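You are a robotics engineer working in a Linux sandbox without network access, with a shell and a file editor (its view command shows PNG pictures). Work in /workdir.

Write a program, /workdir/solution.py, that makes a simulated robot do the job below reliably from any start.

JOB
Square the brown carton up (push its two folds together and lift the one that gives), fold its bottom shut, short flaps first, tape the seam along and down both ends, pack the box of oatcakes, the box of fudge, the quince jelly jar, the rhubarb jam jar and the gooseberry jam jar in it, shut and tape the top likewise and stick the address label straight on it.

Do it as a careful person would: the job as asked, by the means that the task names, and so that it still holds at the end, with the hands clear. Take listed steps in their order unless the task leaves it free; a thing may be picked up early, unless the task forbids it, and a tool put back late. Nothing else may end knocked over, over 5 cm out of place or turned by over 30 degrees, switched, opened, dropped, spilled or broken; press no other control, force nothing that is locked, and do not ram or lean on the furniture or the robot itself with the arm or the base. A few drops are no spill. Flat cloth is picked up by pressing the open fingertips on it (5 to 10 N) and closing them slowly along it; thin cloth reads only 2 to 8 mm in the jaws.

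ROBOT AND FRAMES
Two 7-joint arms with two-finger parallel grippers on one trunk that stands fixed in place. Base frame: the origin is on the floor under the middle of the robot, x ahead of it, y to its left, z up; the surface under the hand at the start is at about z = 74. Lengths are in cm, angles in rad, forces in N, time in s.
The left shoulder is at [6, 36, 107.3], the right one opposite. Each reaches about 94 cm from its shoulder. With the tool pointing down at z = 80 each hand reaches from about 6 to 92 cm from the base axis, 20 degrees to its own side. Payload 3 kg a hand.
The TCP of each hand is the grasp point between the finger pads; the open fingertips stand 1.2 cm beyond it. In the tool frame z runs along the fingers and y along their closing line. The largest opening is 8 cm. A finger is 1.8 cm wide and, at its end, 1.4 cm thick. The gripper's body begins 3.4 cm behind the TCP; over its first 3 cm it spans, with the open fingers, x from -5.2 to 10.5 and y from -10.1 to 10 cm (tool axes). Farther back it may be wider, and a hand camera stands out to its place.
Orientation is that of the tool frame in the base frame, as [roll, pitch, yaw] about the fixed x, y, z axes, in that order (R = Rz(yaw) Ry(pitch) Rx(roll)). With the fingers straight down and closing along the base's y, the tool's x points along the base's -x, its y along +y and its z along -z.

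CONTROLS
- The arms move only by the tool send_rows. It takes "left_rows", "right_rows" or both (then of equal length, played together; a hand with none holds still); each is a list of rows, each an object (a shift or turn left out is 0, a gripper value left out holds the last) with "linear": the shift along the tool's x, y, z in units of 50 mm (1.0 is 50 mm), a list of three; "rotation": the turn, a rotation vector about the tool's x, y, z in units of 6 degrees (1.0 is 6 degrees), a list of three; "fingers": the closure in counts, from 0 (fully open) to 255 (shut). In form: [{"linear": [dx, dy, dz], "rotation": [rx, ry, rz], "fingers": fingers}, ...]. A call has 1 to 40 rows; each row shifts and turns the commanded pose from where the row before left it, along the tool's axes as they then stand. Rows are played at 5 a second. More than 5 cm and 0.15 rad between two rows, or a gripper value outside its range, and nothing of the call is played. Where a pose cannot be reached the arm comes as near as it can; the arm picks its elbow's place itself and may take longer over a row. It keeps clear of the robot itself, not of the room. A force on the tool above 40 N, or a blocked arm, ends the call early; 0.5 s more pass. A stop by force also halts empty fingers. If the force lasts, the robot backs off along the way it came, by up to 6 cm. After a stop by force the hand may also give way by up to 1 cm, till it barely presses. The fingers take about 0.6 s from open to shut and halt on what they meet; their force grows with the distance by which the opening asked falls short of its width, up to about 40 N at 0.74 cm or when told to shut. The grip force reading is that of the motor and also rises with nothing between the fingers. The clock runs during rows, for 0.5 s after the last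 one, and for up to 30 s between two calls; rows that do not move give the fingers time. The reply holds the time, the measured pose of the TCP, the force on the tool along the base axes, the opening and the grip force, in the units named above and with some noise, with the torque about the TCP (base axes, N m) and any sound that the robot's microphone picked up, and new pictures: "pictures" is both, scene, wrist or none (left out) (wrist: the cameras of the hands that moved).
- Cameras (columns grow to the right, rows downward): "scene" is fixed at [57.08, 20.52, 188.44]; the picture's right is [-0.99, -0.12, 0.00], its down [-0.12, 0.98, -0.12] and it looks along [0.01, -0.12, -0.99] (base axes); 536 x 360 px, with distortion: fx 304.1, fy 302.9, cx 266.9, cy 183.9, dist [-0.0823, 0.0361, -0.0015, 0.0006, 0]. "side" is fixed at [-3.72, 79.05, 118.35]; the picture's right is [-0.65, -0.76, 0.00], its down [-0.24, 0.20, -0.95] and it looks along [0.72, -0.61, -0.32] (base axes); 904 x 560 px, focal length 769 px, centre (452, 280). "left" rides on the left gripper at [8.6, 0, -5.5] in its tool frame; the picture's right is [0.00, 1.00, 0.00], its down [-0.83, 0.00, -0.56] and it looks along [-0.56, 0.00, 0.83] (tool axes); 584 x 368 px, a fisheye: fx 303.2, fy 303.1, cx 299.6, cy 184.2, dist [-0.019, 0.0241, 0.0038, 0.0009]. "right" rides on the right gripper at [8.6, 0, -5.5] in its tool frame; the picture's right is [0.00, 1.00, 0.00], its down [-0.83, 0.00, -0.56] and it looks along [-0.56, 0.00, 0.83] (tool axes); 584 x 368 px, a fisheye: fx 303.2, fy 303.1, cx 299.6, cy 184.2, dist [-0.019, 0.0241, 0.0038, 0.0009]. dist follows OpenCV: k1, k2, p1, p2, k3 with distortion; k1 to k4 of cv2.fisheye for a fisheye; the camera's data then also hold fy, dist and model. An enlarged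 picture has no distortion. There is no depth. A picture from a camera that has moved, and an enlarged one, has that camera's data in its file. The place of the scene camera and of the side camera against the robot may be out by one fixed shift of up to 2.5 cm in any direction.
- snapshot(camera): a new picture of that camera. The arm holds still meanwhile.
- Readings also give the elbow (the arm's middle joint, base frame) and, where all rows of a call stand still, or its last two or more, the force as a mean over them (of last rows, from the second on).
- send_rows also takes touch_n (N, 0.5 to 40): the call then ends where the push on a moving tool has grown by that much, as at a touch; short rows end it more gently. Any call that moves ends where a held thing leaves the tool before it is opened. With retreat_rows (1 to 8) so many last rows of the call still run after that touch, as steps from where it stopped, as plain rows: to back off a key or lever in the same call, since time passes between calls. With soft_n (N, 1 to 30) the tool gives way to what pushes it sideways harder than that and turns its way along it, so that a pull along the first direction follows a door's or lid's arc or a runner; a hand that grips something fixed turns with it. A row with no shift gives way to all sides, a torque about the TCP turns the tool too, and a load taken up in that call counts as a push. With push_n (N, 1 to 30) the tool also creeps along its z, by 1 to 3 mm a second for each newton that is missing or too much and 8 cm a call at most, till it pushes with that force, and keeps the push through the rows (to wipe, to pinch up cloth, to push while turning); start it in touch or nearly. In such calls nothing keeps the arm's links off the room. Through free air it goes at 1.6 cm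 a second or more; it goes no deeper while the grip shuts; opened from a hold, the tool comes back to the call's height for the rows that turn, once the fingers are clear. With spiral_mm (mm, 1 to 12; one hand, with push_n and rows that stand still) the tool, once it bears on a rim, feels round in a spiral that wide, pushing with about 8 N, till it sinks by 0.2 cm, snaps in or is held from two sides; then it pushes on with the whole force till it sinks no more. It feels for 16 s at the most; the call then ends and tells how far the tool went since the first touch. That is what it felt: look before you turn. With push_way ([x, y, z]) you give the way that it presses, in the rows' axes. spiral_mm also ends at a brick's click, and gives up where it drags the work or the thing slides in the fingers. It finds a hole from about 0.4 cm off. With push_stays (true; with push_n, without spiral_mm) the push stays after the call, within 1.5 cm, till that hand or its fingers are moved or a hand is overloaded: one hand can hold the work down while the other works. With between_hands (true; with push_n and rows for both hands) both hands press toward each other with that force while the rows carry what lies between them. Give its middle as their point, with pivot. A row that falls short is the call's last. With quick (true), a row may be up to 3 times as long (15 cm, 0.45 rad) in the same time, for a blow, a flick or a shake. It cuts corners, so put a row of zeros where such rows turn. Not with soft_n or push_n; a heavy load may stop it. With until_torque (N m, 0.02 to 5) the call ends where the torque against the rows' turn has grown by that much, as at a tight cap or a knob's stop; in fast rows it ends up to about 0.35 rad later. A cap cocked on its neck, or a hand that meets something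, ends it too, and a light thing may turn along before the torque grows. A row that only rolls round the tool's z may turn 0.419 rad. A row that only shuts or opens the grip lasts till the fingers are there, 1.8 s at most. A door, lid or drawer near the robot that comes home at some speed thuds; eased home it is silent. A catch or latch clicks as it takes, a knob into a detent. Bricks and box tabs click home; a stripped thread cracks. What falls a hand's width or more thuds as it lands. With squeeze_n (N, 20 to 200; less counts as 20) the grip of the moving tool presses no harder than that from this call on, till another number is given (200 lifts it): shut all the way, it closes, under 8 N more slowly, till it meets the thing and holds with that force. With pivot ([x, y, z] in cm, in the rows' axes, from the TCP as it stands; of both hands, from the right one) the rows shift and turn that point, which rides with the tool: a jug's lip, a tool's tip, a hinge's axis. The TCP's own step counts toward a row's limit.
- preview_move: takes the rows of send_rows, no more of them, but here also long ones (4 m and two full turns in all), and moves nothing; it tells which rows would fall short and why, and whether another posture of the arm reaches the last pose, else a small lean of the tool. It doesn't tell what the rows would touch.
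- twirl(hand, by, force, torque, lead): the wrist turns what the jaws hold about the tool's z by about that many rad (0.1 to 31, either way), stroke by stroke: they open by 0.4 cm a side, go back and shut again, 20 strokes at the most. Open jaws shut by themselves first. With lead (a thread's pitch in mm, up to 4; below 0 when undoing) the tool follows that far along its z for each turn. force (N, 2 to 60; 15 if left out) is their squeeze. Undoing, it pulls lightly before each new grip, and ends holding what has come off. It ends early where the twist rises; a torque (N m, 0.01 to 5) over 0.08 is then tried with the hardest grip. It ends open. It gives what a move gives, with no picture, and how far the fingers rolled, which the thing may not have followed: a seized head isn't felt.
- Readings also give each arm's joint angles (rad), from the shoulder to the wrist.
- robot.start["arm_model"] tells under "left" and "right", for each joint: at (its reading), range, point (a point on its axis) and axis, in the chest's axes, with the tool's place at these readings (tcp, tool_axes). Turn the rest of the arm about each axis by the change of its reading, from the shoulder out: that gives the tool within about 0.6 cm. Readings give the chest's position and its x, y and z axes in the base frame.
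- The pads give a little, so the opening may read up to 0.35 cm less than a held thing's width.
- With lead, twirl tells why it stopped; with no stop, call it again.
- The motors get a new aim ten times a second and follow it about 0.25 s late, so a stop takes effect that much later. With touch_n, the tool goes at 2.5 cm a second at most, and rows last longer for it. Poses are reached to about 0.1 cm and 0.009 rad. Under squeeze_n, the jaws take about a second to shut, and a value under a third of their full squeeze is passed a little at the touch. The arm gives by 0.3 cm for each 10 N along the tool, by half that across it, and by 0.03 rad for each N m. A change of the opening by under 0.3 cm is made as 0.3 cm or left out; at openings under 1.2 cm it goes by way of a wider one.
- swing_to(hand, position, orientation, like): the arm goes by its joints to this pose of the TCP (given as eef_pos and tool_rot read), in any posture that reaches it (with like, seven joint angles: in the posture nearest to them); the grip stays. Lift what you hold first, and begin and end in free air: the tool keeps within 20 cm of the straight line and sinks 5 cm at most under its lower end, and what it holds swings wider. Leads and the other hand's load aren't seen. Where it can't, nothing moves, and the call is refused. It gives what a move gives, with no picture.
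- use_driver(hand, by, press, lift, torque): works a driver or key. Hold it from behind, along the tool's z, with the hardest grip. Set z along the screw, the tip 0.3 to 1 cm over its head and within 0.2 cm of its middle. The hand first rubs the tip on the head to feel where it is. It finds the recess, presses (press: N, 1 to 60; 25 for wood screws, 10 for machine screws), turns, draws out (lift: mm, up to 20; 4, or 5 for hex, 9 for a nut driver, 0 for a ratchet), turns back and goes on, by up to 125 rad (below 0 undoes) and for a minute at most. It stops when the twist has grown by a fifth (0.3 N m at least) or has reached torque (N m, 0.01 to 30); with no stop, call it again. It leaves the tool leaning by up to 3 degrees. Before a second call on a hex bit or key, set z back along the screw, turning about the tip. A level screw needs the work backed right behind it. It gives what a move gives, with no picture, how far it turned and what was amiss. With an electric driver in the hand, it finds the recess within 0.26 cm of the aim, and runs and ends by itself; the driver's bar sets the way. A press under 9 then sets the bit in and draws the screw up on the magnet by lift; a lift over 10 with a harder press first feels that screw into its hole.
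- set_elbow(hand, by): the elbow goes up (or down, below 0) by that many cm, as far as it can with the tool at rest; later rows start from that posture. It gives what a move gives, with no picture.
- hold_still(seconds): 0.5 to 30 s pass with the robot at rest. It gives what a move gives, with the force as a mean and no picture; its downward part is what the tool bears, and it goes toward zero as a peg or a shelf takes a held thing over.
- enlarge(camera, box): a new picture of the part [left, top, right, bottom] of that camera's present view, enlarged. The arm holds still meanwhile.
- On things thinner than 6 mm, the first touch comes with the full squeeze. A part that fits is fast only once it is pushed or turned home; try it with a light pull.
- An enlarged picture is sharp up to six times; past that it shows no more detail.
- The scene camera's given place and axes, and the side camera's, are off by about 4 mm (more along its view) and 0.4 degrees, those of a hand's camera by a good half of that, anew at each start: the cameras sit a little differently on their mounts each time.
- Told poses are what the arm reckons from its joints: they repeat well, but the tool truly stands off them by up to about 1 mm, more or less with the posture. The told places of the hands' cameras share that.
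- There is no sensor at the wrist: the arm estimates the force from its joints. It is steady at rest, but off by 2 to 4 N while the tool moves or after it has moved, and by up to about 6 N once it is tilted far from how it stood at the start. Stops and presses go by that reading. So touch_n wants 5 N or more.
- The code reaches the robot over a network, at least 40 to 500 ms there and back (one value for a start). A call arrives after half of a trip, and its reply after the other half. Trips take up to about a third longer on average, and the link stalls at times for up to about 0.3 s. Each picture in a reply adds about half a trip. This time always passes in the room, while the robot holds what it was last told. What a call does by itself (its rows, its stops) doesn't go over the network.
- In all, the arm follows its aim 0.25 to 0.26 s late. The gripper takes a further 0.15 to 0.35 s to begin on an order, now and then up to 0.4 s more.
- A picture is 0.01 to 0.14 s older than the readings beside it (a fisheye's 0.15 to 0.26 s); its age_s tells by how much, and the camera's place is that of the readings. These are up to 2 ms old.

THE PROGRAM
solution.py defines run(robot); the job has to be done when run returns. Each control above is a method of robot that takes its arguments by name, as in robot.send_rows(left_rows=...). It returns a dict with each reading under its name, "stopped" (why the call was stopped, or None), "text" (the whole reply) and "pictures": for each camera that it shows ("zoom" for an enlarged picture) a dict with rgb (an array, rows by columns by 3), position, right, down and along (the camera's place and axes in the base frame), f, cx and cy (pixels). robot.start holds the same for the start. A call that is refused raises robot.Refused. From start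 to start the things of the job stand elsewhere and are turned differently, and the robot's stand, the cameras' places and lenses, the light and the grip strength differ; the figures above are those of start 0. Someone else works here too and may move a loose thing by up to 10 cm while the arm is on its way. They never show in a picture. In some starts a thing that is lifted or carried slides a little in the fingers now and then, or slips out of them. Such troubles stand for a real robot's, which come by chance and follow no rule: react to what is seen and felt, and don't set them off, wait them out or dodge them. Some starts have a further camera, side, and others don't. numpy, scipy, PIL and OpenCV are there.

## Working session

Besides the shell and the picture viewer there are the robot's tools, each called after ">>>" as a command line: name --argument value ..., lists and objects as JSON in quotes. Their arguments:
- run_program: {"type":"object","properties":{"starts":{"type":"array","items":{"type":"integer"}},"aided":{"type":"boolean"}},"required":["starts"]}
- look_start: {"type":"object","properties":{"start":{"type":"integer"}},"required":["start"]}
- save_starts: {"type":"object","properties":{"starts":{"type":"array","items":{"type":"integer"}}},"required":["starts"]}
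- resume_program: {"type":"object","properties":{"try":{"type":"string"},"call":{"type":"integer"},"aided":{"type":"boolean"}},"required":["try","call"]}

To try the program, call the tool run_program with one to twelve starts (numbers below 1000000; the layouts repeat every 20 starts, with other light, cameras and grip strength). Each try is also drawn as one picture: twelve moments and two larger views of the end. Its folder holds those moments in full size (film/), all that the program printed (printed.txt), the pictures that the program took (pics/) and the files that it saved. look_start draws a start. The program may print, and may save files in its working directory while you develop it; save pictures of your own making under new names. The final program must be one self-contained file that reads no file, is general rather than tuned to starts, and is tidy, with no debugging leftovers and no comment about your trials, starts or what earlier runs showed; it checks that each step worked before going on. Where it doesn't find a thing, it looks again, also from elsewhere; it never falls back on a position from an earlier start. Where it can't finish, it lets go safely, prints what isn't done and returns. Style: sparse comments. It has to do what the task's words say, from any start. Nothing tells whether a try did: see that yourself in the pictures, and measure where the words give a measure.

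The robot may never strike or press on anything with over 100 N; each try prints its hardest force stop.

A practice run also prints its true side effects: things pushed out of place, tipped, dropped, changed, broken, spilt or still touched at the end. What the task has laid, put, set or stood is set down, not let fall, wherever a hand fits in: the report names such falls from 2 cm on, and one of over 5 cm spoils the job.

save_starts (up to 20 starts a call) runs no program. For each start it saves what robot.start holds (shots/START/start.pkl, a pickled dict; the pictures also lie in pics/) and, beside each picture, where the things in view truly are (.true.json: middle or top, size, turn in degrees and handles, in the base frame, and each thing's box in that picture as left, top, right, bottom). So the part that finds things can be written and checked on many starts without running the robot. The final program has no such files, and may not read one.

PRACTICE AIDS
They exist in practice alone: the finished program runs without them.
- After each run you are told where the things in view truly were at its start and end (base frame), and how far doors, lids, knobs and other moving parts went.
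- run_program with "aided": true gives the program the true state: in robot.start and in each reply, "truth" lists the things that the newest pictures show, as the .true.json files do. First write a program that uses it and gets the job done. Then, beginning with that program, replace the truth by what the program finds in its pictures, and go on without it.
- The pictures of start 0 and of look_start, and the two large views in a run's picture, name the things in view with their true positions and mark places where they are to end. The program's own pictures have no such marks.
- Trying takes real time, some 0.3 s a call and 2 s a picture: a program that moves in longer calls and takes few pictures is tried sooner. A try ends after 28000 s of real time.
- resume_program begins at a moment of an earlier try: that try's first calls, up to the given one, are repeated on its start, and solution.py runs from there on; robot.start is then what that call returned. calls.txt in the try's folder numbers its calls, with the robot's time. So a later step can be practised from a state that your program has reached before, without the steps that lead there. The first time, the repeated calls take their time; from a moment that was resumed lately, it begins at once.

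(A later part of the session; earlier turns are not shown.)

```bash
cd /workdir && sed -n 480,990p src/job.py
```

```text
        for share in np.linspace(0, 1, 17):
            axes, part = turned(turn * share) @ flat, min(share * 3, 1)
            height = np.interp(share, [0.5, 1], [0.2, 4]) - ((GUN_NOSE - GUN_ROLLER) @ axes[2]).min()
            roller = posed(GUN_ROLLER * (1, 1, 0) + vec(-6.5, 6, 0) * share, *pose, TABLE + height)
            poses.append(self.holding(roller, axes, (first[0] + (last[0] - first[0]) * part, turned(twist * part) @ first[1])))
        return poses

    def see_hold(self):
        """Compare the handle in the fingers with how it sat when it was gripped. False if it has slid too far to work with."""
        end, pivot = handle_in_grip(self.look("right", fingers=True)[0], *self.arms.pose("right"))
        hand = leaning(-X, pivot - self.gripped[1])
        slide = leaning(-X) @ self.gripped[0] - hand @ end
        self.hold = GUN_GRIP + slide * (np.linalg.norm(slide) > 0.7), hand
        return -16 < pivot - self.gripped[1] < 5 and np.linalg.norm(slide) < 1.3

    def take_gun(self):
        arms = self.arms
        for _ in range(4):
            arms.swing("right", self.gun_grip(self.gun + (3, 0, 0), 28))
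            found = find_gun(self.look("right"), within(self.gun, 20))
            if not found:
                continue
            self.gun = found.values
            if self.gun_home is None:
                self.gun_home = self.gun
            arms.go("right", self.gun_grip(self.gun, 5, 4.8))
            if not arms.go("right", self.gun_grip(self.gun, 0, 4.8), step=1.0, touch_n=10) and 1.8 < arms.grip("right", SHUT) < 2.6:
                self.gripped = handle_in_grip(self.look("right", fingers=True)[0], *arms.pose("right"))
                self.hold = GUN_GRIP, leaning(-X, -6)
                self.put_back["right"], self.gun_away = self.return_gun, True
                arms.go("right", *self.gun_arc(self.gun, (GUN_GRIP, leaning(-X)), self.hold))
                return
            arms.grip("right", 4.8)
            arms.go("right", arms.shifted("right", Z * 26, OPEN))
        raise Trouble("the tape gun could not be taken")

    def return_gun(self):
        arms = self.arms
        self.see_hold()
        arc = self.gun_arc(self.gun_home, (self.hold[0], leaning(-X)), self.hold)[::-1]
        above = vec(*arc[0][0][:2], max(arms.aim["right"][0][2], arc[0][0][2]))
        arms.go("right", (above, *arc[0][1:]), *arc[:-1])
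        arms.go("right", arc[-1], step=0.3, touch_n=6)
        self.release("right", 4.8)
        arms.go("right", arms.shifted("right", Z * 26, OPEN))
        self.gun, self.gun_away = self.gun_home, False

    def skyline(self, level):
        """How high things stand on the map. The leaflet leans back from its front edge."""
        feeder = footprint(posed(FEEDER, *self.label), 0.5)
        goods = (self.to_tall < 0.7) & (MAP[..., 1] > self.spot[1])
        leaflet = (self.to_any < 0.7) & (MAP[..., 0] > self.edge + 30) & (distances(feeder) > 3) & ~within(self.gun_home, 14)
        leaflet = np.minimum(np.cumsum(np.maximum.accumulate(leaflet, 0), 0), 27)
        carton = footprint(posed(block((-10.4, -7.4, 0), (10.4, 7.4, 0)), *self.centre[:2], self.heading), 0.5)
        return TABLE + np.max([7.6 * (feeder | goods), leaflet, (level + 5 - TABLE) * carton], 0)

    def clear_axes(self, points, choices, skyline, least=0.2):
        """Of the choices (cost, tool axes), the cheapest that is clear of everything and within reach at the points, or None."""
        def gap(axes):
            hand = np.array(points)[:, None] + HAND_POINTS @ axes.T
            return (hand[..., 2] - lookup(skyline, hand)).min()
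        choices = sorted(((cost - min(gap(axes), 0), axes) for cost, axes in choices if gap(axes) > least), key=lambda c: c[0])[:20]
        strains = [self.arms.chains["right"].posture(points[0], axes)[0] for _, axes in choices]
        return min(((cost + s, axes) for (cost, axes), s in zip(choices, strains) if s < 3), key=lambda c: c[0], default=(0, None))[1]

    def drag_gun(self, origin, gun, skyline):
        """Press on the roll and slide the gun to where the hand has room around its handle. On edge, it is tipped over."""
        arms = self.arms
        roll, end, body = origin + gun[:, 2] * 2.9, origin + gun @ HANDLE_END, origin + GUN_BODY @ gun.T
        free = skyline < TABLE + 1
        room = distances(~free) - distances(free)
        shifts = np.array([(x, y, 0) for x in range(-26, 16, 2) for y in range(-24, 25, 2)], float)
        if abs(gun[2, 2]) < 0.5:
            shifts = shifts[(np.abs(shifts @ gun[:, 2]) > 7) & (np.linalg.norm(shifts, axis=1) < 11)]
        hand = end + posed(rectangle(-4, 4, -10, 10), 0, 0, heading_of(gun))
        gaps = [lookup(room, shifts[:, None] + hand).min(1), lookup(room, shifts[:, None] + body).min(1), roll[0] + shifts[:, 0] - self.edge - 7]
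        gaps += [lookup(room, shifts[:, None] * t + body).min(1) + 2 for t in (0.3, 0.6)]
        shift = shifts[np.argmax(-np.exp(-np.array(gaps) / 2).sum(0) - 0.015 * np.linalg.norm(shifts, axis=1))]
        top = roll + Z * min(2.9 / max(abs(gun[2, 2]), 0.1), 5.4) + TIP
        choices = [((abs(tilt) + abs(lean)) / 20, leaning(way(heading), tilt) @ rot(X, lean))
                   for heading, tilt, lean in product(range(90, 361, 30), (0, 12, -12, 24, -24), (0, 15, -15))]
        axes = self.clear_axes([top + shift * t for t in (0, 0.5, 1)], choices, skyline, -5)
        if axes is None:
            raise Trouble("the tape gun lies where the hand cannot get at it")
        arms.swing("right", (vec(*top[:2], 106), axes))
        arms.go("right", (top + Z * 3, axes, SHUT))
        arms.go("right", (top - Z * 2, axes, SHUT), step=0.3, touch_n=7)
        arms.go("right", arms.shifted("right", -Z * 0.25), step=0.2)
        arms.go("right", arms.shifted("right", shift), step=0.5, touch_n=20)
        arms.go("right", arms.shifted("right", Z * 22))

    def rehang_gun(self, origin, gun, skyline):
        """Lifted by its end, the gun swings nose down between the pads and can be laid down any way round."""
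        arms = self.arms
        flat, nose = abs(gun[2, 2]) > 0.7, way(heading_of(gun))
        closing = gun[:, 1 if flat else 2]
        point = np.maximum(origin + gun @ HANDLE_END, (0, -99, TABLE + 1.8))
        choices = [(abs(pitch) / 60 + (abs(twist) + abs(roll)) / 20,
                    frame(sign * closing, -Z)[:, [1, 2, 0]] @ rot(Y, pitch) @ rot(Z, twist) @ rot(X, roll))
                   for sign, pitch, twist, roll in product((1, -1), range(-30, 31, 15), (0, -12, 12), (0, -12, 12))]
        axes = self.clear_axes([point], choices, skyline)
        if axes is None:
            return self.drag_gun(origin, gun, skyline)
        back = point - axes[:, 2] * 9
        arms.swing("right", (vec(*back[:2], 106), axes))
        arms.go("right", (back + Z * 4, axes, 6.5), (back, axes, 6.5))
        arms.go("right", (point, axes, 6.5), step=1.0, touch_n=8)
        if not 1.7 < arms.grip("right", SHUT, squeeze_n=20) < 4.2:
            arms.go("right", arms.shifted("right", 0, 6.5), (back, axes, 6.5), squeeze_n=200)
            raise Trouble("the tape gun's handle was missed")
        self.put_back["right"] = lambda: self.lower_and_release("right")
        down = leaning(nose * np.sign(axes[:, 0] @ nose))
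        slant = rot(np.cross(nose, Z), 26) @ down
        top = vec(*(point + nose * 22)[:2], TABLE + 32)
        twist = rotvec(slant @ axes.T)
        arms.go("right", *[(point + (top - point) * (1 - cos(a), 1 - cos(a), sin(a)), turned(twist * a / 90) @ axes, None)
                           for a in range(6, 91, 6)], (top, down, None), step=2)

        ahead, left = way(self.gun_home[2]), way(self.gun_home[2] + 90)
        rest = posed(HANDLE_END, *self.gun_home, TABLE)
        start, end = 235 + wrap(heading_of(down) - 235), self.gun_home[2] + (180 if down[:, 1] @ closing > 0 else 360)
        over = vec(*(rest + ahead * 18)[:2], top[2])
        corner = vec(top[0], over[1], top[2])
        path = np.r_[np.linspace(top, corner, 10), np.linspace(corner, over, 10)]
        path[:, 2] += min((lookup(cv2.dilate(skyline, np.ones((21, 21))), path) - TABLE).max(), 6.5)
        arms.go("right", *[(p, leaning(way(h)), None) for p, h in zip(path, np.linspace(start, end, len(path)))], step=2.5)

        def lay(angle, pitch):
            reach = 29 * (1 - sin(angle)) - np.interp(angle, [35, 75], [8, 0])
            height = (29 + np.interp(angle, [10, 60], [0.8, 0])) * cos(angle) + 3 * sin(angle) + np.interp(angle, [60, 90], [0, 1.4])
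            return vec(*(rest + ahead * reach)[:2], TABLE + height), rot(left, -pitch) @ leaning(way(end)), None
        last = 90 if flat else 72
        arms.go("right", (lay(8, 0)[0] + Z * 2, *lay(8, 28)[1:]), *[lay(a, np.interp(a, [25, 70], [28, 0])) for a in np.linspace(8, last, 14)], step=1.5)
        if not flat:
            arms.go("right", (vec(*(rest - left * 2.5)[:2], TABLE + 8.5), rot(ahead, 58) @ leaning(way(end)), None))
        self.release("right", OPEN)
        arms.go("right", arms.shifted("right", -arms.aim["right"][1][:, 2] * 5), arms.shifted("right", Z * 24), squeeze_n=200)

    def locate_gun(self, level):
        arms = self.arms
        self.ready(*SIDE)
        with suppress(Trouble):
            self.see_flaps(level, (90, 90), (55, 45))
        self.aside("left", 34)
        for x, y in ((19, -24), (26, -8), (10, -34)):
            arms.swing("right", (vec(self.edge + x, y, 118), leaning(-X, -15)))
            arms.grip("right", OPEN, squeeze_n=200)
            views = self.look("right")
            found = find_fallen_gun(views, (MAP[..., 0] > self.edge) & (MAP[..., 1] < self.centre[1] + 12))
            if not found:
                continue
            middle = vec(*found.values[:2], 106) - way(found.values[2]) * 4
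            for heading in (180, 270):
                arms.swing("right", (middle + way(heading) * 8, leaning(way(heading))))
                views += self.look("right")
            found = find_fallen_gun(views, within(middle, 14))
            if found:
                return fallen_gun(*found.values)
        raise Trouble("the tape gun was not found")

    def fetch_gun(self, level):
        """Bring the gun back to its place from wherever it has fallen."""
        for _ in range(6):
            origin, gun = self.locate_gun(level)
            pose = vec(*origin[:2], heading_of(gun))
            if gun[2, 2] > 0.96 and np.abs((pose - self.gun_home) * (1, 1, 0.25)).max() < 4:
                self.gun, self.gun_away = pose, False
                return
            self.rehang_gun(origin, gun, self.skyline(level))
        raise Trouble("the tape gun does not lie in its place")

    def tape(self, level):
        """Up the far end, along the seam and down the near end, where the blade cuts."""
        arms = self.arms
        gripped = arms.width("right")

        def gun(x, z, lean, y=0):
            return self.holding(self.at(x, y, level + 0.35 + z), self.gun_axes(lean))

        def near_end(z, give):
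            # Pressing here prises the fingers apart, which lowers the roller.
            return gun(give - 11.5, z + 8.5 * max(arms.width("right") - gripped, 0), 72)

        def steady(height):
            return self.pin(self.at(5.5, 0.5, level + 0.35 + height), 90, 10, OPEN)

        def press(pose, give, most):
            """The tape rips off the roll where the roller presses enough; until it does, press further."""
            heard, first = arms.heard["rip"], give
            while give <= most:
                arms.go("right", pose(give), step=0.6)
                if arms.heard["rip"] > heard:
                    return give + 0.15 * (give > first)
                give += 0.25
            return max(first, most - 0.5)

        def withdraw():
            roller = arms.aim["right"][0] + arms.aim["right"][1] @ self.hold[1].T @ (GUN_ROLLER - self.hold[0])
            x = (roller - self.centre) @ self.along
            for shift in (self.along * 1.5 * np.sign(x) * (abs(x) > 10), Z * (level + 4 - roller[2])):
                with suppress(Trouble):
                    arms.go("right", arms.shifted("right", shift), step=2)
            arms.go("right", gun(max(x, -4), 4, 20, -8), gun(8, 4, 10, -16))
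            self.put_back["right"] = self.return_gun
            self.return_gun()

        arms.go("right", gun(10, 3, 10, -16))
        arms.swing("right", gun(11, 3, 10, -12))
        if not self.see_hold():
            raise Trouble("the tape gun slid in the fingers")
        self.put_back["right"], self.taping = withdraw, level
        arms.go("right", gun(12.8, 3, 10, -2), gun(12.8, 1, 10), gun(12.8, -4.4, 10))
        wall = 11.4 - press(lambda give: gun(11.5 - give, -4.4, 10), -0.6, 2.2)
        arms.go("right", gun(wall - 0.2, -1, 10), gun(wall - 0.2, 0, 10), gun(wall - 0.4, 0.7, 10), step=0.5)
        depth = 0
        for x, lean in ((7.2, 10), (4.9, 10), (2.6, 10), (0.3, 12), (-2, 15), (-4.3, 20), (-6.6, 27), (-9.2, 35)):
            depth = press(lambda give: gun(x, 0.8 - give - 0.006 * (lean - 10), lean), depth, 0.5)
            if x == 2.6:
                arms.go("left", arms.shifted("left", Z * 4), self.pin(self.at(-5, 12, level + 8), 90, 15, OPEN),
                        self.pin(self.at(0, 20, level + 10), 90, 45, OPEN))
        arms.go("right", gun(-10.5, 0.6 - depth, 45), gun(-12.4, 0.6, 58), gun(-12.6, -1.1, 72), step=0.7)
        arms.go("left", steady(7), steady(1))
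        arms.go("left", steady(-0.7), step=0.4)
        depth = press(lambda give: near_end(-1.1, give), -0.25, 1.3)
        arms.go("right", near_end(-2.7, depth + 0.05), step=0.6)
        depth = press(lambda give: near_end(-4.2, give), depth + 0.1, depth + 0.7)
        cuts = arms.heard["snap"]
        for lean in (56, 46, 41, 36, 32, 28):
            arms.go("right", gun(depth - 11.5 + 0.02 * (56 - lean), -4.2, lean), step=0.6)
            if arms.heard["snap"] > cuts:
                break
        arms.go("right", gun(-13.5, -4.2, lean), step=2)
        arms.go("left", steady(5), (steady(14)[0] + self.left * 22, *steady(0)[1:]))
        arms.go("right", gun(-13.5, 4, 30), step=2)
        withdraw()

    def taped(self, level):
        """Whether the flaps are down and tape shows all along the seam and down both ends."""
        self.ready(*SIDE)
        if min(self.see_flaps(level, (90, 90), (55, 45))[1::2]) < 68:
            return False

        def past_end(hand, height):
            x, y, heading, tilt = (-13, 3, 160, 10) if hand == "left" else (9, -3, -20, 0)
            return self.at(x, y, level + height), leaning(way(self.heading + heading), tilt), OPEN
        views = self.look(*SIDE)
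        self.both(past_end, [16, 6])
        left, right = self.look(*SIDE, fingers=True)
        self.both(past_end, [18])
        spots = [([left], -10.35, z) for z in (-1.3, -2.8, -4.2)] + [([right], 10.35, z) for z in (-1.3, -2.8, -4.2)]
        spots += [(views + [left, right], x, 0) for x in np.linspace(-9.1, 9.1, 12)]
        return min(max(view.stripe(self.at(x, 0, level + 0.35 + z), self.left) for view in among) for among, x, z in spots) > 0.04

    def seal(self, level):
        if self.gun_away:
            self.fetch_gun(level)
        if self.taping == level and self.taped(level):
            return
        self.shut(level)
        self.take_gun()
        self.tape(level)
        if not self.taped(level):
            raise Trouble("the tape does not cover the seam and both ends")

    # Turning over.

    def lay_down(self):
        """Squeeze the carton between the hands' bodies and turn its opening towards the robot."""
        def squeeze(hand, pitch, gap, height):
            point = self.at(0, 0, height) + rot(self.left, pitch + 45) @ (Z * 1.5 - self.along * 3)
            axes = rot(self.left, pitch) @ leaning(self.out(hand), 25)
            return placed(point + self.out(hand) * (7.35 + gap), axes, BLOCK, SHUT)
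        self.both(squeeze, [(-20, 5, 104), (-45, 3, 96), (-45, 2, 85.9)])
        self.both(squeeze, [(-45, -0.9, 85.9)], step=0.5)
        self.both(squeeze, [(-45, -0.9, 91.5)], step=1.5)
        self.both(squeeze, [(p, -0.9, 91.5) for p in np.linspace(-45, 45, 13)[1:]])
        self.both(squeeze, [(45, -0.9, 85.5)], step=1.5)
        self.both(squeeze, [(45, -0.9, 84.25), (45, 0.5, 84.25)], step=0.5)
        self.both(squeeze, [(45, 3, 84.25), (45, 4, 96), (10, 6, 108)])

    def stand_upright(self):
        arms, centre = self.arms, self.spot

        def hold(middle, pitch, back=0, opening=None):
            turn = rot(self.left, pitch)
            return middle + turn @ (-self.along * (10.2 + back) - self.left * 7.17), turn @ frame(self.along, Z), opening
        middle = self.at(0, 0, 84.35)
        self.aside("left", 30)
        arms.swing("right", hold(middle + Z * 20, 20, 5))
        arms.go("right", hold(middle + Z * 10, 0, 5, 4.2), hold(middle, 0, 5, 4.2))
        arms.go("right", hold(middle, 0, 0, 4.2), step=1.5)
        self.pinch_flap()
        arms.go("right", hold(middle + Z * 5, 0), step=1.5)
        arms.go("right", *[hold(middle + Z * 5, p) for p in np.linspace(0, 90, 13)[1:]], hold(centre + Z * 81, 90), step=2)
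        arms.go("right", hold(centre + Z * 78.9, 90), step=0.5)
        self.release("right", 4.2)
        arms.go("right", arms.shifted("right", Z * 8))
        self.centre, self.corner = centre, 180 - self.corner

    def turn_over(self):
        on_end = lambda: carton_shape(90, CLOSED, STRAIGHT) @ rot(Y, 90).T + Z * 84.35, [[]], []
        for _ in range(5):
            self.ready(*SIDE)
            # Bottom up and upright it has the same outline; which of the two it is follows from what was done.
            stands, values = self.see(on_end, self.standing(UPRIGHT, (0, 0)) if self.laid else self.standing(BOTTOM_UP, (90, 90)))
            if not stands:
                self.laid = True
                self.stand_upright()
            elif not self.laid:
                self.lay_down()
            else:
                self.corner = values[0]
                if not self.carry_to_spot(UPRIGHT):
                    return
        raise Trouble("the carton does not stay upright")

    # Packing.

    def splay(self):
        """Bend both long flaps out at once, so that their forces cancel."""
        def push(hand, angle, clear=0, rise=0):
            up, face = self.flap_axes(self.out(hand), angle)
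            point = self.at(0, 7 * SIDE[hand], UPRIGHT + rise) + up * 5.2 - face * (clear + FINGER * abs(cos(angle + 15)))
            return placed(point, leaning(self.out(hand), 15), TIP, SHUT)
        self.both(push, [(0, 1.2, 6), (0, 1.2, 0)])
        self.both(push, range(0, -136, -15), step=1.0)
        self.both(push, [(-110, 0, 0), (-85, 0, 0), (-60, 0, 0), (-50, 0, 6)], step=2)

    def pick(self, item, final, pitch, offset):
        """Take an item by its top, turned as little as may be from its final heading."""
        arms = self.arms

        def inside():
            return (np.abs((vec(*item.pose[:2], 0) - self.centre) @ rot(Z, self.heading)) < (10, 7, 1)).all()

        def hand(height, opening=None, crosswise=False):
            middle = final if inside() else min(max(final, 80), 170) if item.length else min(max(final, 40), 200)
            towards = middle + wrap(item.pose[2] - middle, 180) if item.length else middle
            towards += math.copysign(90, 130 - towards) * crosswise
            tip = max(74.4 + item.height + height, (79.5 + 0.035 * abs(pitch)) * inside())
            return placed(vec(*item.pose[:2], tip) + way(towards) * offset, leaning(way(towards), pitch), TIP, opening)
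        for shift, reach in (((0, 0), 15), ((0, -14), 30), ((-6, 8), 30), ((8, 0), 30)):
            # Glare may hide an end of a box, so it is seen from the side first.
            above = hand(21, crosswise=bool(item.length))
            arms.swing("left", (above[0] + (*shift, 0), above[1]))
            arms.grip("left", OPEN, squeeze_n=200)
            views = self.look("left", fingers=True)
            found = item.find(views, within(item.pose, reach))
            if not found:
                continue
            item.pose = found.values[:3]
            arms.go("left", hand(18), hand(5))
            found = item.find(views * bool(item.length) + self.look("left", fingers=True), within(item.pose, 3))
            if found:
                item.pose = found.values[:3]
                arms.go("left", hand(1.5, 6.2), step=2)
                low = hand(-min(item.height - 4.35, 1.45))
                if not arms.go("left", low, step=1.0, touch_n=8) and 3.6 < arms.grip("left", SHUT, squeeze_n=20) < 4.9:
                    self.put_back["left"] = lambda: self.set_down(low)
                    return
                arms.grip("left", 6.2)
            arms.go("left", hand(20))
        raise Trouble(f"the {item.name} could not be taken")

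    def set_down(self, pose):
        arms = self.arms
        arms.go("left", arms.shifted("left", Z * (99 - arms.aim["left"][0][2])), *[(pose[0] + Z * z, *pose[1:]) for z in (19, 1)], step=3)
        arms.go("left", (pose[0] - Z * 0.5, *pose[1:]), step=0.5, touch_n=6)
        self.release("left", 6.2)

    def put_in(self, item, x, y, heading, pitch=0.0, offset=0.0):
        """The camera ends up towards `heading` of the carton's frame."""
        arms = self.arms

        def hand(y, z, opening=None):
            towards = way(self.heading + heading)
            inward = np.interp(z, [85, 87], [0, max(abs(x) + (item.length or 0) / 2 - 8.6, 0)])
            return placed(self.at(x, y, z) + towards * (offset + inward), leaning(towards, pitch), TIP, opening)
        self.pick(item, self.heading + heading, pitch, offset)
        arms.go("left", arms.shifted("left", Z * 19), step=3)
        self.see_flaps(UPRIGHT, (0, -72), hands=["right"])
        arms.go("left", hand(y, 97.5), step=3)
        item.pose = vec(*self.at(x, y, 0)[:2], self.heading)
        floor = 79.5 + 0.035 * abs(pitch)
        for x, y in ((x, y), (x + 0.7, y + 0.3), (x - 0.7, y + 0.3)):
            arms.go("left", hand(y, 87), step=2.5)
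            if not arms.go("left", hand(y, 85), hand(y, floor), step=1.0, touch_n=12) or arms.aim["left"][0][2] < floor + 2:
                break
            arms.go("left", hand(y, 87), step=1.5)
        else:
            raise Trouble(f"something is in the way of the {item.name}")
        self.release("left", 4.6)
        arms.go("left", hand(y, 82), step=1.5)
        if item.length:
            arms.go("left", hand(2.8, 82))
            arms.grip("left", 1.3, squeeze_n=200)
            arms.go("left", hand(2.9, 79.5), step=1.0)
            arms.go("left", *[hand(min(2.9, 4.25 - w / 2), 79.5, w) for w in np.linspace(1.7, 5.7, 11)], step=0.5)
            arms.go("left", hand(1.6, 79.5, 4), hand(1.6, 82), step=1.5)
        arms.go("left", hand(y, 101, OPEN), squeeze_n=200)
        if not item.find(self.look("left", fingers=True), within(item.pose, 5)):
            arms.go("left", (self.at(x, y, 103), leaning(self.left), OPEN))
            if not item.find(self.look("left", fingers=True), within(item.pose, 5)):
                raise Trouble(f"the {item.name} does not stand in the carton")
        item.packed = True

    def pack(self):
        for _ in range(3):
            self.ready(*SIDE)
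            if max(self.see_flaps(UPRIGHT, (0, 0), (0, -72))[1::2]) < -50:
                break
            self.splay()
        else:
            raise Trouble("the long flaps do not stay open")
        self.aside("right", 27)
        slots = [(-4.7, -2.0, 0, 0, 1.3), (5.2, -2.0, 180, 0, 1.8), (5.6, 1.8, 180, 17), (0, 1.8, 180, -15), (-5.6, 1.8, 0, 17)]
        for item, slot in zip(self.items, slots):
            if not item.packed:
                self.put_in(item, *slot)

    # The label. It bends at two lines, a third of its length apart.

    @staticmethod
    def pinch(point, along, pitch, opening=None):
        """Fingers slanting down along `along`, one above the other, their tips at `point`."""
        left = np.cross(Z, along)
        return placed(point, rot(left, pitch - 90) @ leaning(-left), TIP, opening)

    def take_label(self):
        arms = self.arms
        arms.swing("right", (vec(*self.label[:2], 104), leaning(way(self.label[2] - 90))))
        found = find_label(self.look("right"), within(self.label, 15))
        if not found:
            raise Trouble("the label was not found")
        self.label = found.values
        place, along = vec(*self.label[:2], LABEL_HEIGHT), way(self.label[2])

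        def hand(x, z, opening=None, pitch=57):
            return self.pinch(place + along * x + Z * z, along, pitch, opening)
        arms.swing("right", hand(0, 22, pitch=85))
        arms.go("right", hand(-6, 5, 3.6), hand(-6, -0.3, 3.6))
        arms.go("right", hand(-3.4, -0.3, 3.6), step=0.7)
        arms.go("right", *[hand(-3.4 + 0.2 * t, -0.3 + 2.5 * t, 3.6 * (1 - t)) for t in np.linspace(0, 1, 9)[1:]])
        arms.grip("right", SHUT)
        arms.go("right", hand(-3, 6), hand(0, 14, pitch=70), step=1.2)
        arms.go("right", hand(2, 22, pitch=85))
        if find_label(self.look("right"), within(self.label, 6)):
            arms.grip("right", 3.6)
            raise Trouble("the label was missed")

    def lay_label(self):
        arms = self.arms
        top = UPRIGHT + 0.35

        def hand(angle, pitch, back=0, opening=None):
            bend = self.at(5.7 - 7.65 * cos(angle), -3, top + 7.65 * sin(angle))
            return self.pinch(bend + (Z * sin(pitch) - self.along * cos(pitch)) * (2.3 + back), self.along, pitch, opening)
        high = hand(68, 57)
        arms.swing("right", (high[0] + Z * 12, hand(68, 70)[1]))
        arms.go("right", (high[0] + Z * 2, *high[1:]))
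        arms.go("right", *[hand(a, np.interp(a, [5, 68], [48, 57])) for a in np.linspace(68, 5, 10)], step=0.6)
        self.label_laid = True
        arms.go("right", hand(-4, 48), step=0.3, touch_n=7)
        arms.go("right", *[arms.shifted("right", 0, 1.2)] * 3)
        arms.go("right", arms.shifted("right", -self.along * 2.5 + Z * 0.3), step=0.4)
        arms.go("right", arms.shifted("right", Z * 8 - self.along * 3))

    def press_label(self):
        arms = self.arms
        top, axes = UPRIGHT + 0.35, leaning(-self.left)
        arms.swing("right", (self.at(0, -3, 106), axes))
        arms.go("right", placed(self.at(0, -3, top + 3), axes, TIP, SHUT))
        for opening in (SHUT, 3.6, 7.6):
            for y in (-3, -5.4, -0.6):
                arms.go("right", *[placed(self.at(0, y, top + z), axes, TIP, opening) for z in (2, 2, 0.8, 0.3, 0.1, -0.1, -0.3, -0.3, 2)], step=2.5)
        arms.go("right", arms.shifted("right", Z * 15))

    def label_carton(self):
        self.ready(*SIDE)
        self.aside("left")
        if not self.label_held:
            self.take_label()
            self.label_held = True
        if not self.label_laid:
            self.see_flaps(UPRIGHT, (90, 90), hands=["left"])
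            self.lay_label()
        self.press_label()
        self.ready(*SIDE)
        found = find_label(self.look(*SIDE), within(self.centre, 8), UPRIGHT + 0.35)
        if not found or abs(wrap(found.values[2] - self.heading, 180)) > 6:
            raise Trouble("the label does not lie straight on the carton")

    def steps(self):
        return [("finding the things", self.survey), ("checking the cameras", self.calibrate),
                ("squaring the carton up", self.square_up), ("standing it bottom up", self.stand_bottom_up),
                ("shutting and taping the bottom", lambda: self.seal(BOTTOM_UP)), ("turning it over", self.turn_over),
                ("packing", self.pack), ("shutting and taping the top", lambda: self.seal(UPRIGHT)),
                ("sticking the label on", self.label_carton)]


def run(robot):
    job = Job(robot)
    steps = job.steps()
    for done, (_, step) in enumerate(steps):
        try:
            job.persist(step)
        except (Trouble, robot.Refused) as trouble:
            job.let_go()
            print(f"Stopped because {trouble}. Not done: {', '.join(name for name, _ in steps[done:])}.")
            return
```

```bash
cd /workdir && python3 dev/build.py && python3 -c "import ast;ast.parse(open('solution.py').read())" && wc solution.py && grep -n "open(\|pickle\|truth" solution.py | head; cat dev/build.py; cat dev/whole.py; cat dev/brief.sh
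```

```text
 1632  9911 81812 solution.py
import sys,os
# usage: build.py [tail]   -> solution.py
parts=[open('/workdir/src/%s.py'%n).read().rstrip()+'\n' for n in ('core','sight','job') if os.path.exists('/workdir/src/%s.py'%n)]
s='\n\n'.join(parts)
if len(sys.argv)>1: s+='\n\n'+open('/workdir/dev/harness.py').read()+'\n'+open(sys.argv[1]).read()
open('/workdir/solution.py','w').write(s)
compile(s,'solution.py','exec')
def trial(robot): whole(robot)
#!/bin/bash
# usage: brief.sh RUN [pattern]
for d in /workdir/runs/$1*; do echo "--- $(basename $d)"; grep -E "${2:-^PUT|^tape|^HOLD|^RETRY|=== END|spot|stopped in|REFUSED|FAILED|thud|left the tool|^not done}" $d/log.txt | grep -v "changed by as much" | cut -c1-${3:-210}; done
```

```bash
cd /workdir && cat dev/harness.py; cat dev/offline.py; cat dev/stand.py | head -80
```

```text
import re,sys,os,pickle,traceback,time
np.set_printoptions(precision=2,suppress=True,linewidth=170)
LOG=open('log.txt','w',buffering=1)
def log(*a): LOG.write(' '.join(map(str,a))+'\n')
START=int(os.getcwd().split('start')[-1].split('_')[0]) if 'start' in os.getcwd() else 0
MODELS=pickle.load(open('/workdir/shots/%d/start.pkl'%(START%20),'rb'))['arm_model']
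TRUTH={}; NOW={}; VERBOSE=[True]
def _truth(r):
    if r.get('truth'):
        NOW.clear(); NOW.update({t['name']:t for t in r['truth']}); TRUTH.update(NOW)
def words(r): return [l[:150] for l in r.get('text','').split('\n') if l and not l.startswith(('left_','right_','chest','time_s','truth','stops so','right joints','left joints'))]
def tstr():
    c=NOW.get('brown carton',{})
    return '%s %s/%s '%(c.get('centre'),c.get('yaw'),c.get('tilt'))+' '.join('%s=%.0f'%(''.join(w[0] for w in n.split()[2:4]).replace('bw','Bw'),t['now']) for n,t in sorted(NOW.items()) if 'now' in t)
_note=Arms.note; LAST={}; NCALL=[0]
def note(self,r):
    old=self.state; _note(self,r); _truth(r); NCALL[0]+=1
    f=[x for x in traceback.extract_stack()[:-1] if x.name not in ('move','go','grip','swing','note','<lambda>','both')][-1]
    s='#%d %s:%d t=%.0f'%(CALLS[0],f.name,f.lineno,r['time_s'])
    for h in SIDE:
        if np.abs(vec(*r[h+'_eef_pos'])-old[h+"_eef_pos"]).max()>.15 or abs(r[h+'_width']-old[h+'_width'])>.1:
            q=vec(*r[h+'_joint angles']); ch=self.chains[h]; m=np.minimum(q-ch.low,ch.high-q)
            s+=' %s%s F%s w%.2f'%(h[0].upper(),np.round(r[h+'_eef_pos'],1),np.round(r[h+'_ft_force']).astype(int),r[h+'_width'])+(' j%d:%.2f'%(m.argmin()+1,m.min()) if m.min()<.12 else '')+(' q3=%.1f'%q[2] if abs(q[2])>1 else '')
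    t=re.sub(r" (bb|fb|lb|rb)=90| Bw=93| [lr]w=87| ..=-?[01]\b","",tstr()) if NOW else ""
    if t!=LAST.get('t'): s+=' | '+t; LAST['t']=t
    s=re.sub(r" (bb|fb|lb|rb)=90| Bw=93| [lr]w=87","",s)
    if VERBOSE[0] or words(r): log(s,*words(r))
    return r
Arms.note=note
def zoom(robot,c,p,size):
    import json
    cam=json.load(open('/workdir/shots/%d/pics/000_%s.json'%(START%20,c))); H,W=cv2.imread('/workdir/shots/%d/pics/000_%s.png'%(START%20,c)).shape[:2]
    d=vec(*p)-cam['position']; z=d@cam['along']; u=cam['cx']+cam['f']*(d@cam['right'])/z; v=cam['cy']+cam['f']*(d@cam['down'])/z; r=cam['f']*size/z/2
    _truth(robot.enlarge(camera=c,box=[int(b) for b in (max(0,u-r*W/H),max(0,v-r),min(W,u+r*W/H),min(H,v+r))]))
print=log
def run(robot):
    robot=Proxy(robot)
    _truth(robot.start)
    try: trial(robot)
    except Exception as e: log('FAILED',repr(e)[:200],[(x.name,x.lineno) for x in traceback.extract_tb(e.__traceback__)][2:])
def cam_pose(target,dist,along,up):
    a=unit(along); Rt=frame(a,up)@frame(vec(-0.56,0,0.83),X).T
    return target-a*dist-Rt@vec(8.6,0,-5.5),Rt,None
SHOTS=[]
def keep(tag,cam,r,**extra):
    _truth(r); pic=dict(r['pictures'][cam if cam in r['pictures'] else 'zoom']); pic['rgb']=cv2.imencode('.png',pic['rgb'])[1]
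    pickle.dump(dict(tag=tag,cam=cam,pic=pic,now=dict(NOW),all=dict(TRUTH),**extra),open('shot_%03d_%s_%s.pkl'%(len(SHOTS),tag,cam),'wb')); SHOTS.append(tag)

CALLS=[0]; JOB=[None]
class Proxy:
    def __init__(self,robot): self._r=robot; self.start=dict(robot.start,arm_model=MODELS)
    def __getattr__(self,name):
        a=getattr(self._r,name)
        if name in ('start','Refused') or not callable(a): return a
        def call(**k):
            try: r=a(**k)
            except self._r.Refused as e:
                CALLS[0]+=1; log('#%d REFUSED'%CALLS[0],name,str(e)[:120]); raise
            CALLS[0]+=1
            if name=='snapshot':
                j=JOB[0]; f=[x.name for x in traceback.extract_stack()[:-1] if x.name not in ('look','<lambda>','<listcomp>','see','see_logged','see_flaps')][-1]
                keep('%04d_%s'%(CALLS[0],f),k['camera'],r,centre=j.centre,heading=j.heading,corner=j.corner,mount=dict(j.mount),cast=dict(j.cast),pose={h:j.arms.pose(h) for h in SIDE})
            return r
        return call
def true_carton(job):
    t=NOW.get('brown carton')
    return t and (t['centre'],t['yaw'],t['tilt'])
_see=Job.see
def see_logged(self,*a,**k):
    before=(*self.centre[:2],self.heading); t0=time.process_time(); del FITS[:]
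    try: r=_see(self,*a,**k)
    finally: txt=' '.join('[%.0f %.3f %.2f]'%(f.merit,f.bare,f.around) for f in FITS)
    log('SEE',vec(*before),'->',vec(*self.centre[:2],self.heading),r[0],np.round(r[1]),txt,'cpu %.1f'%(time.process_time()-t0),'| true',tstr() if NOW else '')
    return r
Job.see=see_logged
_let=Job.let_go
def let_logged(self):
    e=sys.exc_info()[1]; log('RETRY',repr(e)[:130],[(x.name,x.lineno) for x in traceback.extract_tb(e.__traceback__) if x.name not in('go','move','<lambda>','persist')] if e else '',' '.join('[%.0f %.3f %.2f]'%(f.merit,f.bare,f.around) for f in FITS[-6:])); _let(self)
Job.let_go=let_logged
_hold=Job.see_hold
def hold_logged(self):
    r=_hold(self); t=NOW.get('red tape gun'); x=''
    if t:
        p,R=self.arms.pose('right'); c=R.T@(vec(*t['centre'])-p); h=R.T@(vec(*t['handles'][0])-p)
        x='true pivot %.1f centre %s'%(math.degrees(math.atan2(c[2]-h[2],h[0]-c[0])),c)
    log('HOLD',r,self.hold[0]-GUN_GRIP,'pivot %.1f'%math.degrees(math.asin(self.hold[1][0,2])),x,'grip',self.arms.state['right_grasp_force']); return r
Job.see_hold=hold_logged
FITS=[]; _measure=Fit.measure
def measure(self): _measure(self); FITS.append(self); del FITS[:-8]
Fit.measure=measure
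TRAIL=[]; STEP=[0]; _rows=Arms.rows
def rows_logged(self,*a):
    rows,trail=_rows(self,*a); j=JOB[0]
    f=[x.name for x in traceback.extract_stack()[:-1] if x.name not in ('move','go','grip','swing','<lambda>','both')][-1]
    if j: TRAIL.append((STEP[0],f,j.centre,j.heading,trail))
    return rows,trail
Arms.rows=rows_logged
def items_now(): return {k.split()[-1 if 'box' in k else 0][:4]:(*v['centre'],v['yaw'],v['tilt']) for k,v in NOW.items() if 'box of' in k or ' jar' in k}
_put=Job.put_in
def put_logged(self,item,*a):
    _put(self,item,*a)
    if TRUTH:
        _truth(self.arms.robot._r.snapshot(camera='scene')); CALLS[0]+=1
        log('PUT',item.name,{k:(*np.round(rot(Z,-self.heading)@(vec(*v[:3])-self.centre),1).tolist(),round(wrap(v[3]-self.heading,90)),v[4]) for k,v in items_now().items() if abs(v[1]-self.centre[1])<12})
Job.put_in=put_logged
def save_state(job,tag):
    pickle.dump(TRAIL,open('trail.pkl','wb'))
    d={k:v for k,v in job.__dict__.items() if k not in ('arms','items','put_back')}
    d['items']=[{k:v for k,v in i.__dict__.items() if k!='tint'} for i in job.items]; d['aim']=job.arms.aim
    pickle.dump(d,open('state_%04d_%s.pkl'%(CALLS[0],tag),'wb'))
def load_state(job,run,call):
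    import glob
    d=pickle.load(open(glob.glob('/workdir/runs/%s*/state_%04d_*.pkl'%(run,call))[0],'rb'))
    for i,v in zip(job.items,d.pop('items')): i.__dict__.update(v)
    job.arms.aim=d.pop('aim'); job.__dict__.update(d); CALLS[0]=call
def whole(robot,first=0,last=99,resume=None):
    job=JOB[0]=Job(robot)
    if resume: load_state(job,*resume)
    for k,(name,step) in list(enumerate(job.steps()))[first:last]:
        save_state(job,str(k)); log('=== STEP',k,name,'call',CALLS[0],'t=%.0f'%job.arms.state['time_s'])
        STEP[0]=k; job.persist(step)
        if k<2: log('edge',job.edge,'gun',job.gun,'label',job.label,'items',[i.pose for i in job.items],'mount',job.mount)
        if k==3: log('spot',job.spot)
    save_state(job,'end'); log('=== END call',CALLS[0],'t=%.0f'%job.arms.state['time_s'])
    return job
def gun_in_hand(job,robot,tag=''):
    _truth(robot.snapshot(camera='right')); t=NOW.get('red tape gun')
    if not t: return log('GUN unseen')
    p,R=job.arms.pose('right'); c=R.T@(vec(*t['centre'])-p); h=R.T@(vec(*t['handles'][0])-p)
    log('GUN',tag,'centre',c,'handle',h,'pivot %.1f'%math.degrees(math.atan2(c[2]-h[2],h[0]-c[0])),'w',job.arms.width('right'),job.arms.state['right_grasp_force'])
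_stripe=View.stripe; STRIPES=[]
def stripe_logged(self,*a): r=_stripe(self,*a); STRIPES.append(r); return r
View.stripe=stripe_logged
_bare=Job.taped
def bare_logged(self,*a):
    del STRIPES[:]; r=_bare(self,*a)
    log('tape',r,np.round(STRIPES[:6],2),np.round(np.reshape(STRIPES[6:],(12,-1)).max(1).min(),2) if STRIPES else ''); return r
Job.taped=bare_logged
HULL=np.concatenate([block((-19,-3.75,1.15),(-5.8,-1.65,4.65))[0],drum(5.4,0,5.3)[0],drum(1.3,0,5.4,10.45,-6.1)[0],drum(1.3,5.3,5.8)[0]])
def true_gun(t):
    from scipy.optimize import least_squares
    c=vec(*t['centre']); d=c-t['handles'][0]
    def res(v):
        R=turned(v); low=(c+(HULL-(-3.7,-1,2.9))@R.T)[:,2].min()-TABLE
        return np.r_[R@(9.4,1.6,0)-d,(math.degrees(math.acos(np.clip(R[2,2],-1,1)))-t['tilt'])*.2,wrap(math.degrees(math.atan2(R[1,0],R[0,0]))-t['yaw'])*.1,low*(.3 if low<0 else .03)]
    best=min((least_squares(res,rotvec(rot(Z,t['yaw'])@rot(Y,p)@rot(X,r))) for r in (3,60,90,120,177,-60,-90,-120) for p in (-15,15)),key=lambda r:r.cost)
    R=turned(best.x); return c-R@(-3.7,-1,2.9),R
def gun_text(o,R): return 'gun %s head %.0f slope %.0f roll %.0f'%(np.round(o,1),math.degrees(math.atan2(R[1,0],R[0,0])),math.degrees(math.asin(R[2,0])),math.degrees(math.atan2(R[2,1],R[2,2])))
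_locate=Job.locate_gun
def locate_logged(self,level):
    TRUTH.pop('red tape gun',None); o,R=_locate(self,level); t=TRUTH.get('red tape gun'); x=''
    if t: ot,Rt=true_gun(t); x='TRUE '+gun_text(ot,Rt)+' ERR end %.1f roll %.1f'%(np.linalg.norm(o-ot+(R-Rt)@HANDLE_END),np.linalg.norm(o-ot+(R-Rt)@(0,0,2.9)))
    log('GUNPOSE',gun_text(o,R),x); return o,R
Job.locate_gun=locate_logged
import os,sys,pickle,glob,numpy as np,cv2
os.makedirs('/tmp/off_start30',exist_ok=True); os.chdir('/tmp/off_start30')
exec(open('/workdir/src/core.py').read()); exec(open('/workdir/src/sight.py').read()); exec(open('/workdir/src/job.py').read()); exec(open('/workdir/dev/harness.py').read())
import builtins; print=builtins.print
class R0:
    def __init__(s,k): s.start=pickle.load(open('/workdir/shots/%d/start.pkl'%(k%20),'rb'))
def job_of(run,call):
    j=Job(R0(int(run.split('start')[1]))); load_state(j,run,call); return j
exec(open('/workdir/dev/vis.py').read())
def true_standing(s):
    A=s['all']; t=A['brown carton']; lw=None
    for n,f in (('left wall',0),('right wall',0),('back wall',1)):
        k='brown carton '+n
        if k in s['now']: lw=180-s['now'][k]['now'] if f else s['now'][k]['now']
    if lw is None: lw=A['brown carton left wall']['now']
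    up=t['centre'][2]<82; h=wrap(t['yaw'],180); corner=180-lw if up else lw
    c=vec(*t['centre'][:2],0)-0.175*way(h+90)-7*way(h+corner)
    return vec(*c[:2],h,corner),(83.8 if up else 90.7)
def view_of(s,fingers=False):
    p=dict(s['pic']); p['position']=vec(*p['position'])+s['pose'][s['cam']][1]@s['mount'][s['cam']]
    return View(p,s['cast'][s['cam']],fingers)
def groups(S):
    G=[]
    for s in S:
        n=int(s['tag'][:4])
        if G and G[-1][-1]['file'].split('/')[-2]==s['file'].split('/')[-2] and int(G[-1][-1]['tag'][:4])==n-1: G[-1].append(s)
        else: G.append([s])
    return G
```

>>> run_program --starts '[76,79]'

```text
start 76: the program ran to its end; ended at 815 s after 431 calls; force stops 0; side effects: none; picture: runs/075_start76/film.png
truly, at the start (base frame, cm): brown carton middle [58.1, 8.5, 74.2], turned -88.0 degrees; box of oatcakes middle [47.6, 31.4, 77.4], turned 99.0 degrees; brown carton inside top [53.9, 8.3, 81.3], turned -88.0 degrees; box of fudge middle [55.2, 39.7, 77.1], turned 99.0 degrees; quince jelly jar middle [67.3, 32.1, 77.5], turned 99.0 degrees; rhubarb jam jar middle [64.9, 40.8, 77.5], turned 99.0 degrees; gooseberry jam jar middle [58.4, 30.6, 77.5], turned 99.0 degrees; address label middle [55.8, -45.7, 81.5], turned -86.0 degrees; brown carton back bottom flap middle [50.3, -5.8, 75.1], turned to 0.0 degrees (shut 90.0, open 0.0); brown carton right bottom flap middle [50.8, -8.8, 74.4], turned to -0.0 degrees (shut 90.0, open 0.0); brown carton front bottom flap middle [49.7, 8.1, 74.2], turned to 0.0 degrees (shut 90.0, open 0.0); brown carton left bottom flap middle [50.0, 11.2, 74.8], turned to 0.0 degrees (shut 90.0, open 0.0); brown carton back wall middle [58.6, -5.5, 75.1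], turned to 178.0 degrees (shut 90.0, open 0.0); brown carton right wall middle [58.8, -8.5, 74.4], turned to 2.0 degrees (shut 90.0, open 0.0); preserves tray middle [57.2, 35.0, 74.5], turned 99.0 degrees; brown carton left wall middle [58.0, 11.5, 74.8], turned to 2.0 degrees (shut 90.0, open 0.0)
truly, at the end (base frame, cm): brown carton middle [56.4, 7.3, 79.0], turned -2.0 degrees; box of oatcakes middle [52.0, -4.4, 77.7], turned -5.0 degrees; brown carton inside top [56.2, 0.1, 74.8], turned -2.0 degrees; box of fudge middle [61.5, -4.5, 77.5], turned 96.0 degrees; quince jelly jar middle [62.6, 1.7, 77.8], turned 98.0 degrees; rhubarb jam jar middle [56.8, 2.0, 77.4], turned 99.0 degrees; gooseberry jam jar middle [51.3, 2.1, 77.8], turned 58.0 degrees; address label middle [56.4, -3.2, 84.0], turned -92.0 degrees; brown carton front top flap middle [56.3, 3.7, 83.8], turned to 90.3 degrees (shut 90.0, open 0.0); brown carton back top flap middle [56.8, -3.5, 83.8], turned to 90.3 degrees (shut 90.0, open 0.0); brown carton left top flap middle [49.9, 0.5, 83.4], turned to 90.0 degrees (shut 90.0, open 0.0); brown carton right top flap middle [63.2, -0.2, 83.4], turned to 90.0 degrees (shut 90.0, open 0.0); brown carton back wall middle [56.7, -7.1, 79.0], turned to 92.8 degrees (shut 90.0, open 0.0); brown carton right wall middle [66.7, -0.2, 79.0], turned to 87.2 degrees (shut 90.0, open 0.0); brown carton left wall middle [46.4, 0.4, 79.0], turned to 87.2 degrees (shut 90.0, open 0.0); brown carton front bottom flap middle [56.3, 3.7, 74.2], turned to 90.0 degrees (shut 90.0, open 0.0)
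truly, parts that move: brown carton back bottom flap turns from 90 (shut) to 0 (open) degrees: 0 at the start, -1.7 to 90.3 on the way, 90 at the end; brown carton right bottom flap turns from 90 (shut) to 0 (open) degrees: -0 at the start, -0 to 103.1 on the way, 89.7 at the end; brown carton front bottom flap turns from 90 (shut) to 0 (open) degrees: 0 at the start, -1.1 to 90.3 on the way, 90 at the end; brown carton left bottom flap turns from 90 (shut) to 0 (open) degrees: 0 at the start, 0 to 101.3 on the way, 89.7 at the end; brown carton back wall turns from 90 (shut) to 0 (open) degrees: 178 at the start, 45 to 178 on the way, 92.8 at the end; brown carton right wall turns from 90 (shut) to 0 (open) degrees: 2 at the start, 2 to 135 on the way, 87.2 at the end; brown carton left wall turns from 90 (shut) to 0 (open) degrees: 2 at the start, 2 to 87.3 on the way, 87.2 at the end; brown carton left top flap turns from 90 (shut) to 0 (open) degrees: 0 at the start, 0 to 102.7 on the way, 90 at the end

start 79: the program ran to its end; ended at 1070 s after 590 calls; force stops 0; side effects: none; picture: runs/075_start79/film.png
truly, at the start (base frame, cm): brown carton middle [40.1, 10.4, 74.2], turned -70.0 degrees; box of oatcakes middle [43.0, 42.9, 77.4], turned 62.0 degrees; brown carton inside top [36.2, 8.9, 81.3], turned -70.0 degrees; box of fudge middle [54.1, 45.0, 77.1], turned 62.0 degrees; quince jelly jar middle [59.1, 31.6, 77.5], turned 62.0 degrees; rhubarb jam jar middle [62.4, 40.0, 77.5], turned 62.0 degrees; gooseberry jam jar middle [51.2, 35.8, 77.5], turned 62.0 degrees; address label middle [46.2, -43.5, 81.5], turned -97.0 degrees; carton leaflet middle [70.7, 1.8, 87.3], turned -86.0 degrees; brown carton back top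 flap middle [52.8, 0.1, 75.1], turned to 0.0 degrees (shut 90.0, open 0.0); preserves tray middle [52.8, 40.0, 74.5], turned 62.0 degrees; brown carton back wall middle [44.9, -2.7, 75.1], turned to 178.0 degrees (shut 90.0, open 0.0); brown carton front top flap middle [48.0, 13.3, 74.2], turned to 0.0 degrees (shut 90.0, open 0.0); brown carton left top flap middle [46.6, 16.0, 74.8], turned to 0.0 degrees (shut 90.0, open 0.0); brown carton left wall middle [39.1, 13.2, 74.8], turned to 2.0 degrees (shut 90.0, open 0.0); brown carton back bottom flap middle [37.1, -5.6, 75.1], turned to 0.0 degrees (shut 90.0, open 0.0)
truly, at the end (base frame, cm): brown carton middle [55.7, 5.3, 79.0], turned 52.0 degrees; box of oatcakes middle [62.6, -5.3, 77.7], turned 49.0 degrees; brown carton inside top [61.4, 0.9, 74.8], turned 52.0 degrees; box of fudge middle [68.5, 2.7, 77.5], turned 150.0 degrees; quince jelly jar middle [64.0, 6.8, 77.8], turned 113.0 degrees; rhubarb jam jar middle [60.2, 2.0, 77.4], turned 115.0 degrees; gooseberry jam jar middle [57.1, -1.9, 77.8], turned 75.0 degrees; address label middle [46.2, -43.5, 81.5], turned -97.0 degrees; brown carton front top flap middle [57.3, 4.0, 86.8], turned to 34.1 degrees (shut 90.0, open 0.0); brown carton back top flap middle [65.8, -1.7, 86.7], turned to 35.8 degrees (shut 90.0, open 0.0); brown carton left top flap middle [57.4, -4.0, 83.5], turned to 88.2 degrees (shut 90.0, open 0.0); brown carton right top flap middle [65.7, 6.3, 83.5], turned to 88.3 degrees (shut 90.0, open 0.0); carton leaflet middle [83.3, 4.9, 87.3], turned -89.0 degrees; brown carton back wall middle [67.4, -3.0, 79.0], turned to 92.8 degrees (shut 90.0, open 0.0); brown carton left wall middle [55.4, -6.9, 79.0], turned to 87.2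 degrees (shut 90.0, open 0.0); brown carton front bottom flap middle [58.5, 3.1, 74.2], turned to 90.0 degrees (shut 90.0, open 0.0)
truly, parts that move: brown carton back top flap turns from 90 (shut) to 0 (open) degrees: 0 at the start, -134.4 to 90.3 on the way, 35.8 at the end; brown carton back wall turns from 90 (shut) to 0 (open) degrees: 178 at the start, 45.1 to 178 on the way, 92.8 at the end; brown carton front top flap turns from 90 (shut) to 0 (open) degrees: 0 at the start, -137.8 to 90.3 on the way, 34.1 at the end; brown carton left top flap turns from 90 (shut) to 0 (open) degrees: 0 at the start, 0 to 102.8 on the way, 88.2 at the end; brown carton left wall turns from 90 (shut) to 0 (open) degrees: 2 at the start, 2 to 134.9 on the way, 87.2 at the end; brown carton back bottom flap turns from 90 (shut) to 0 (open) degrees: 0 at the start, -1.7 to 90.3 on the way, 90 at the end; brown carton left bottom flap turns from 90 (shut) to 0 (open) degrees: 0 at the start, 0 to 102.4 on the way, 89.7 at the end; brown carton front bottom flap turns from 90 (shut) to 0 (open) degrees: 0 at the start, -0.8 to 90.3 on the way, 90 at the end
Stopped because a hand did not get where it was sent. Not done: shutting and taping the top, sticking the label on.
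```

```bash
cd /workdir; ls runs/075_start79; sed -n 1,3p runs/075_start79/calls.txt; wc -l runs/075_start79/calls.txt; grep -n -i "stop\|refus\|snap\b\|thud" runs/075_start79/calls.txt | cut -c1-200 | tail -30
```

```text
calls.txt
film
film.png
pics
printed.txt
solution.py
1 1.3 s send_rows
2 3.2 s swing_to
3 5.3 s swing_to
590 runs/075_start79/calls.txt
```

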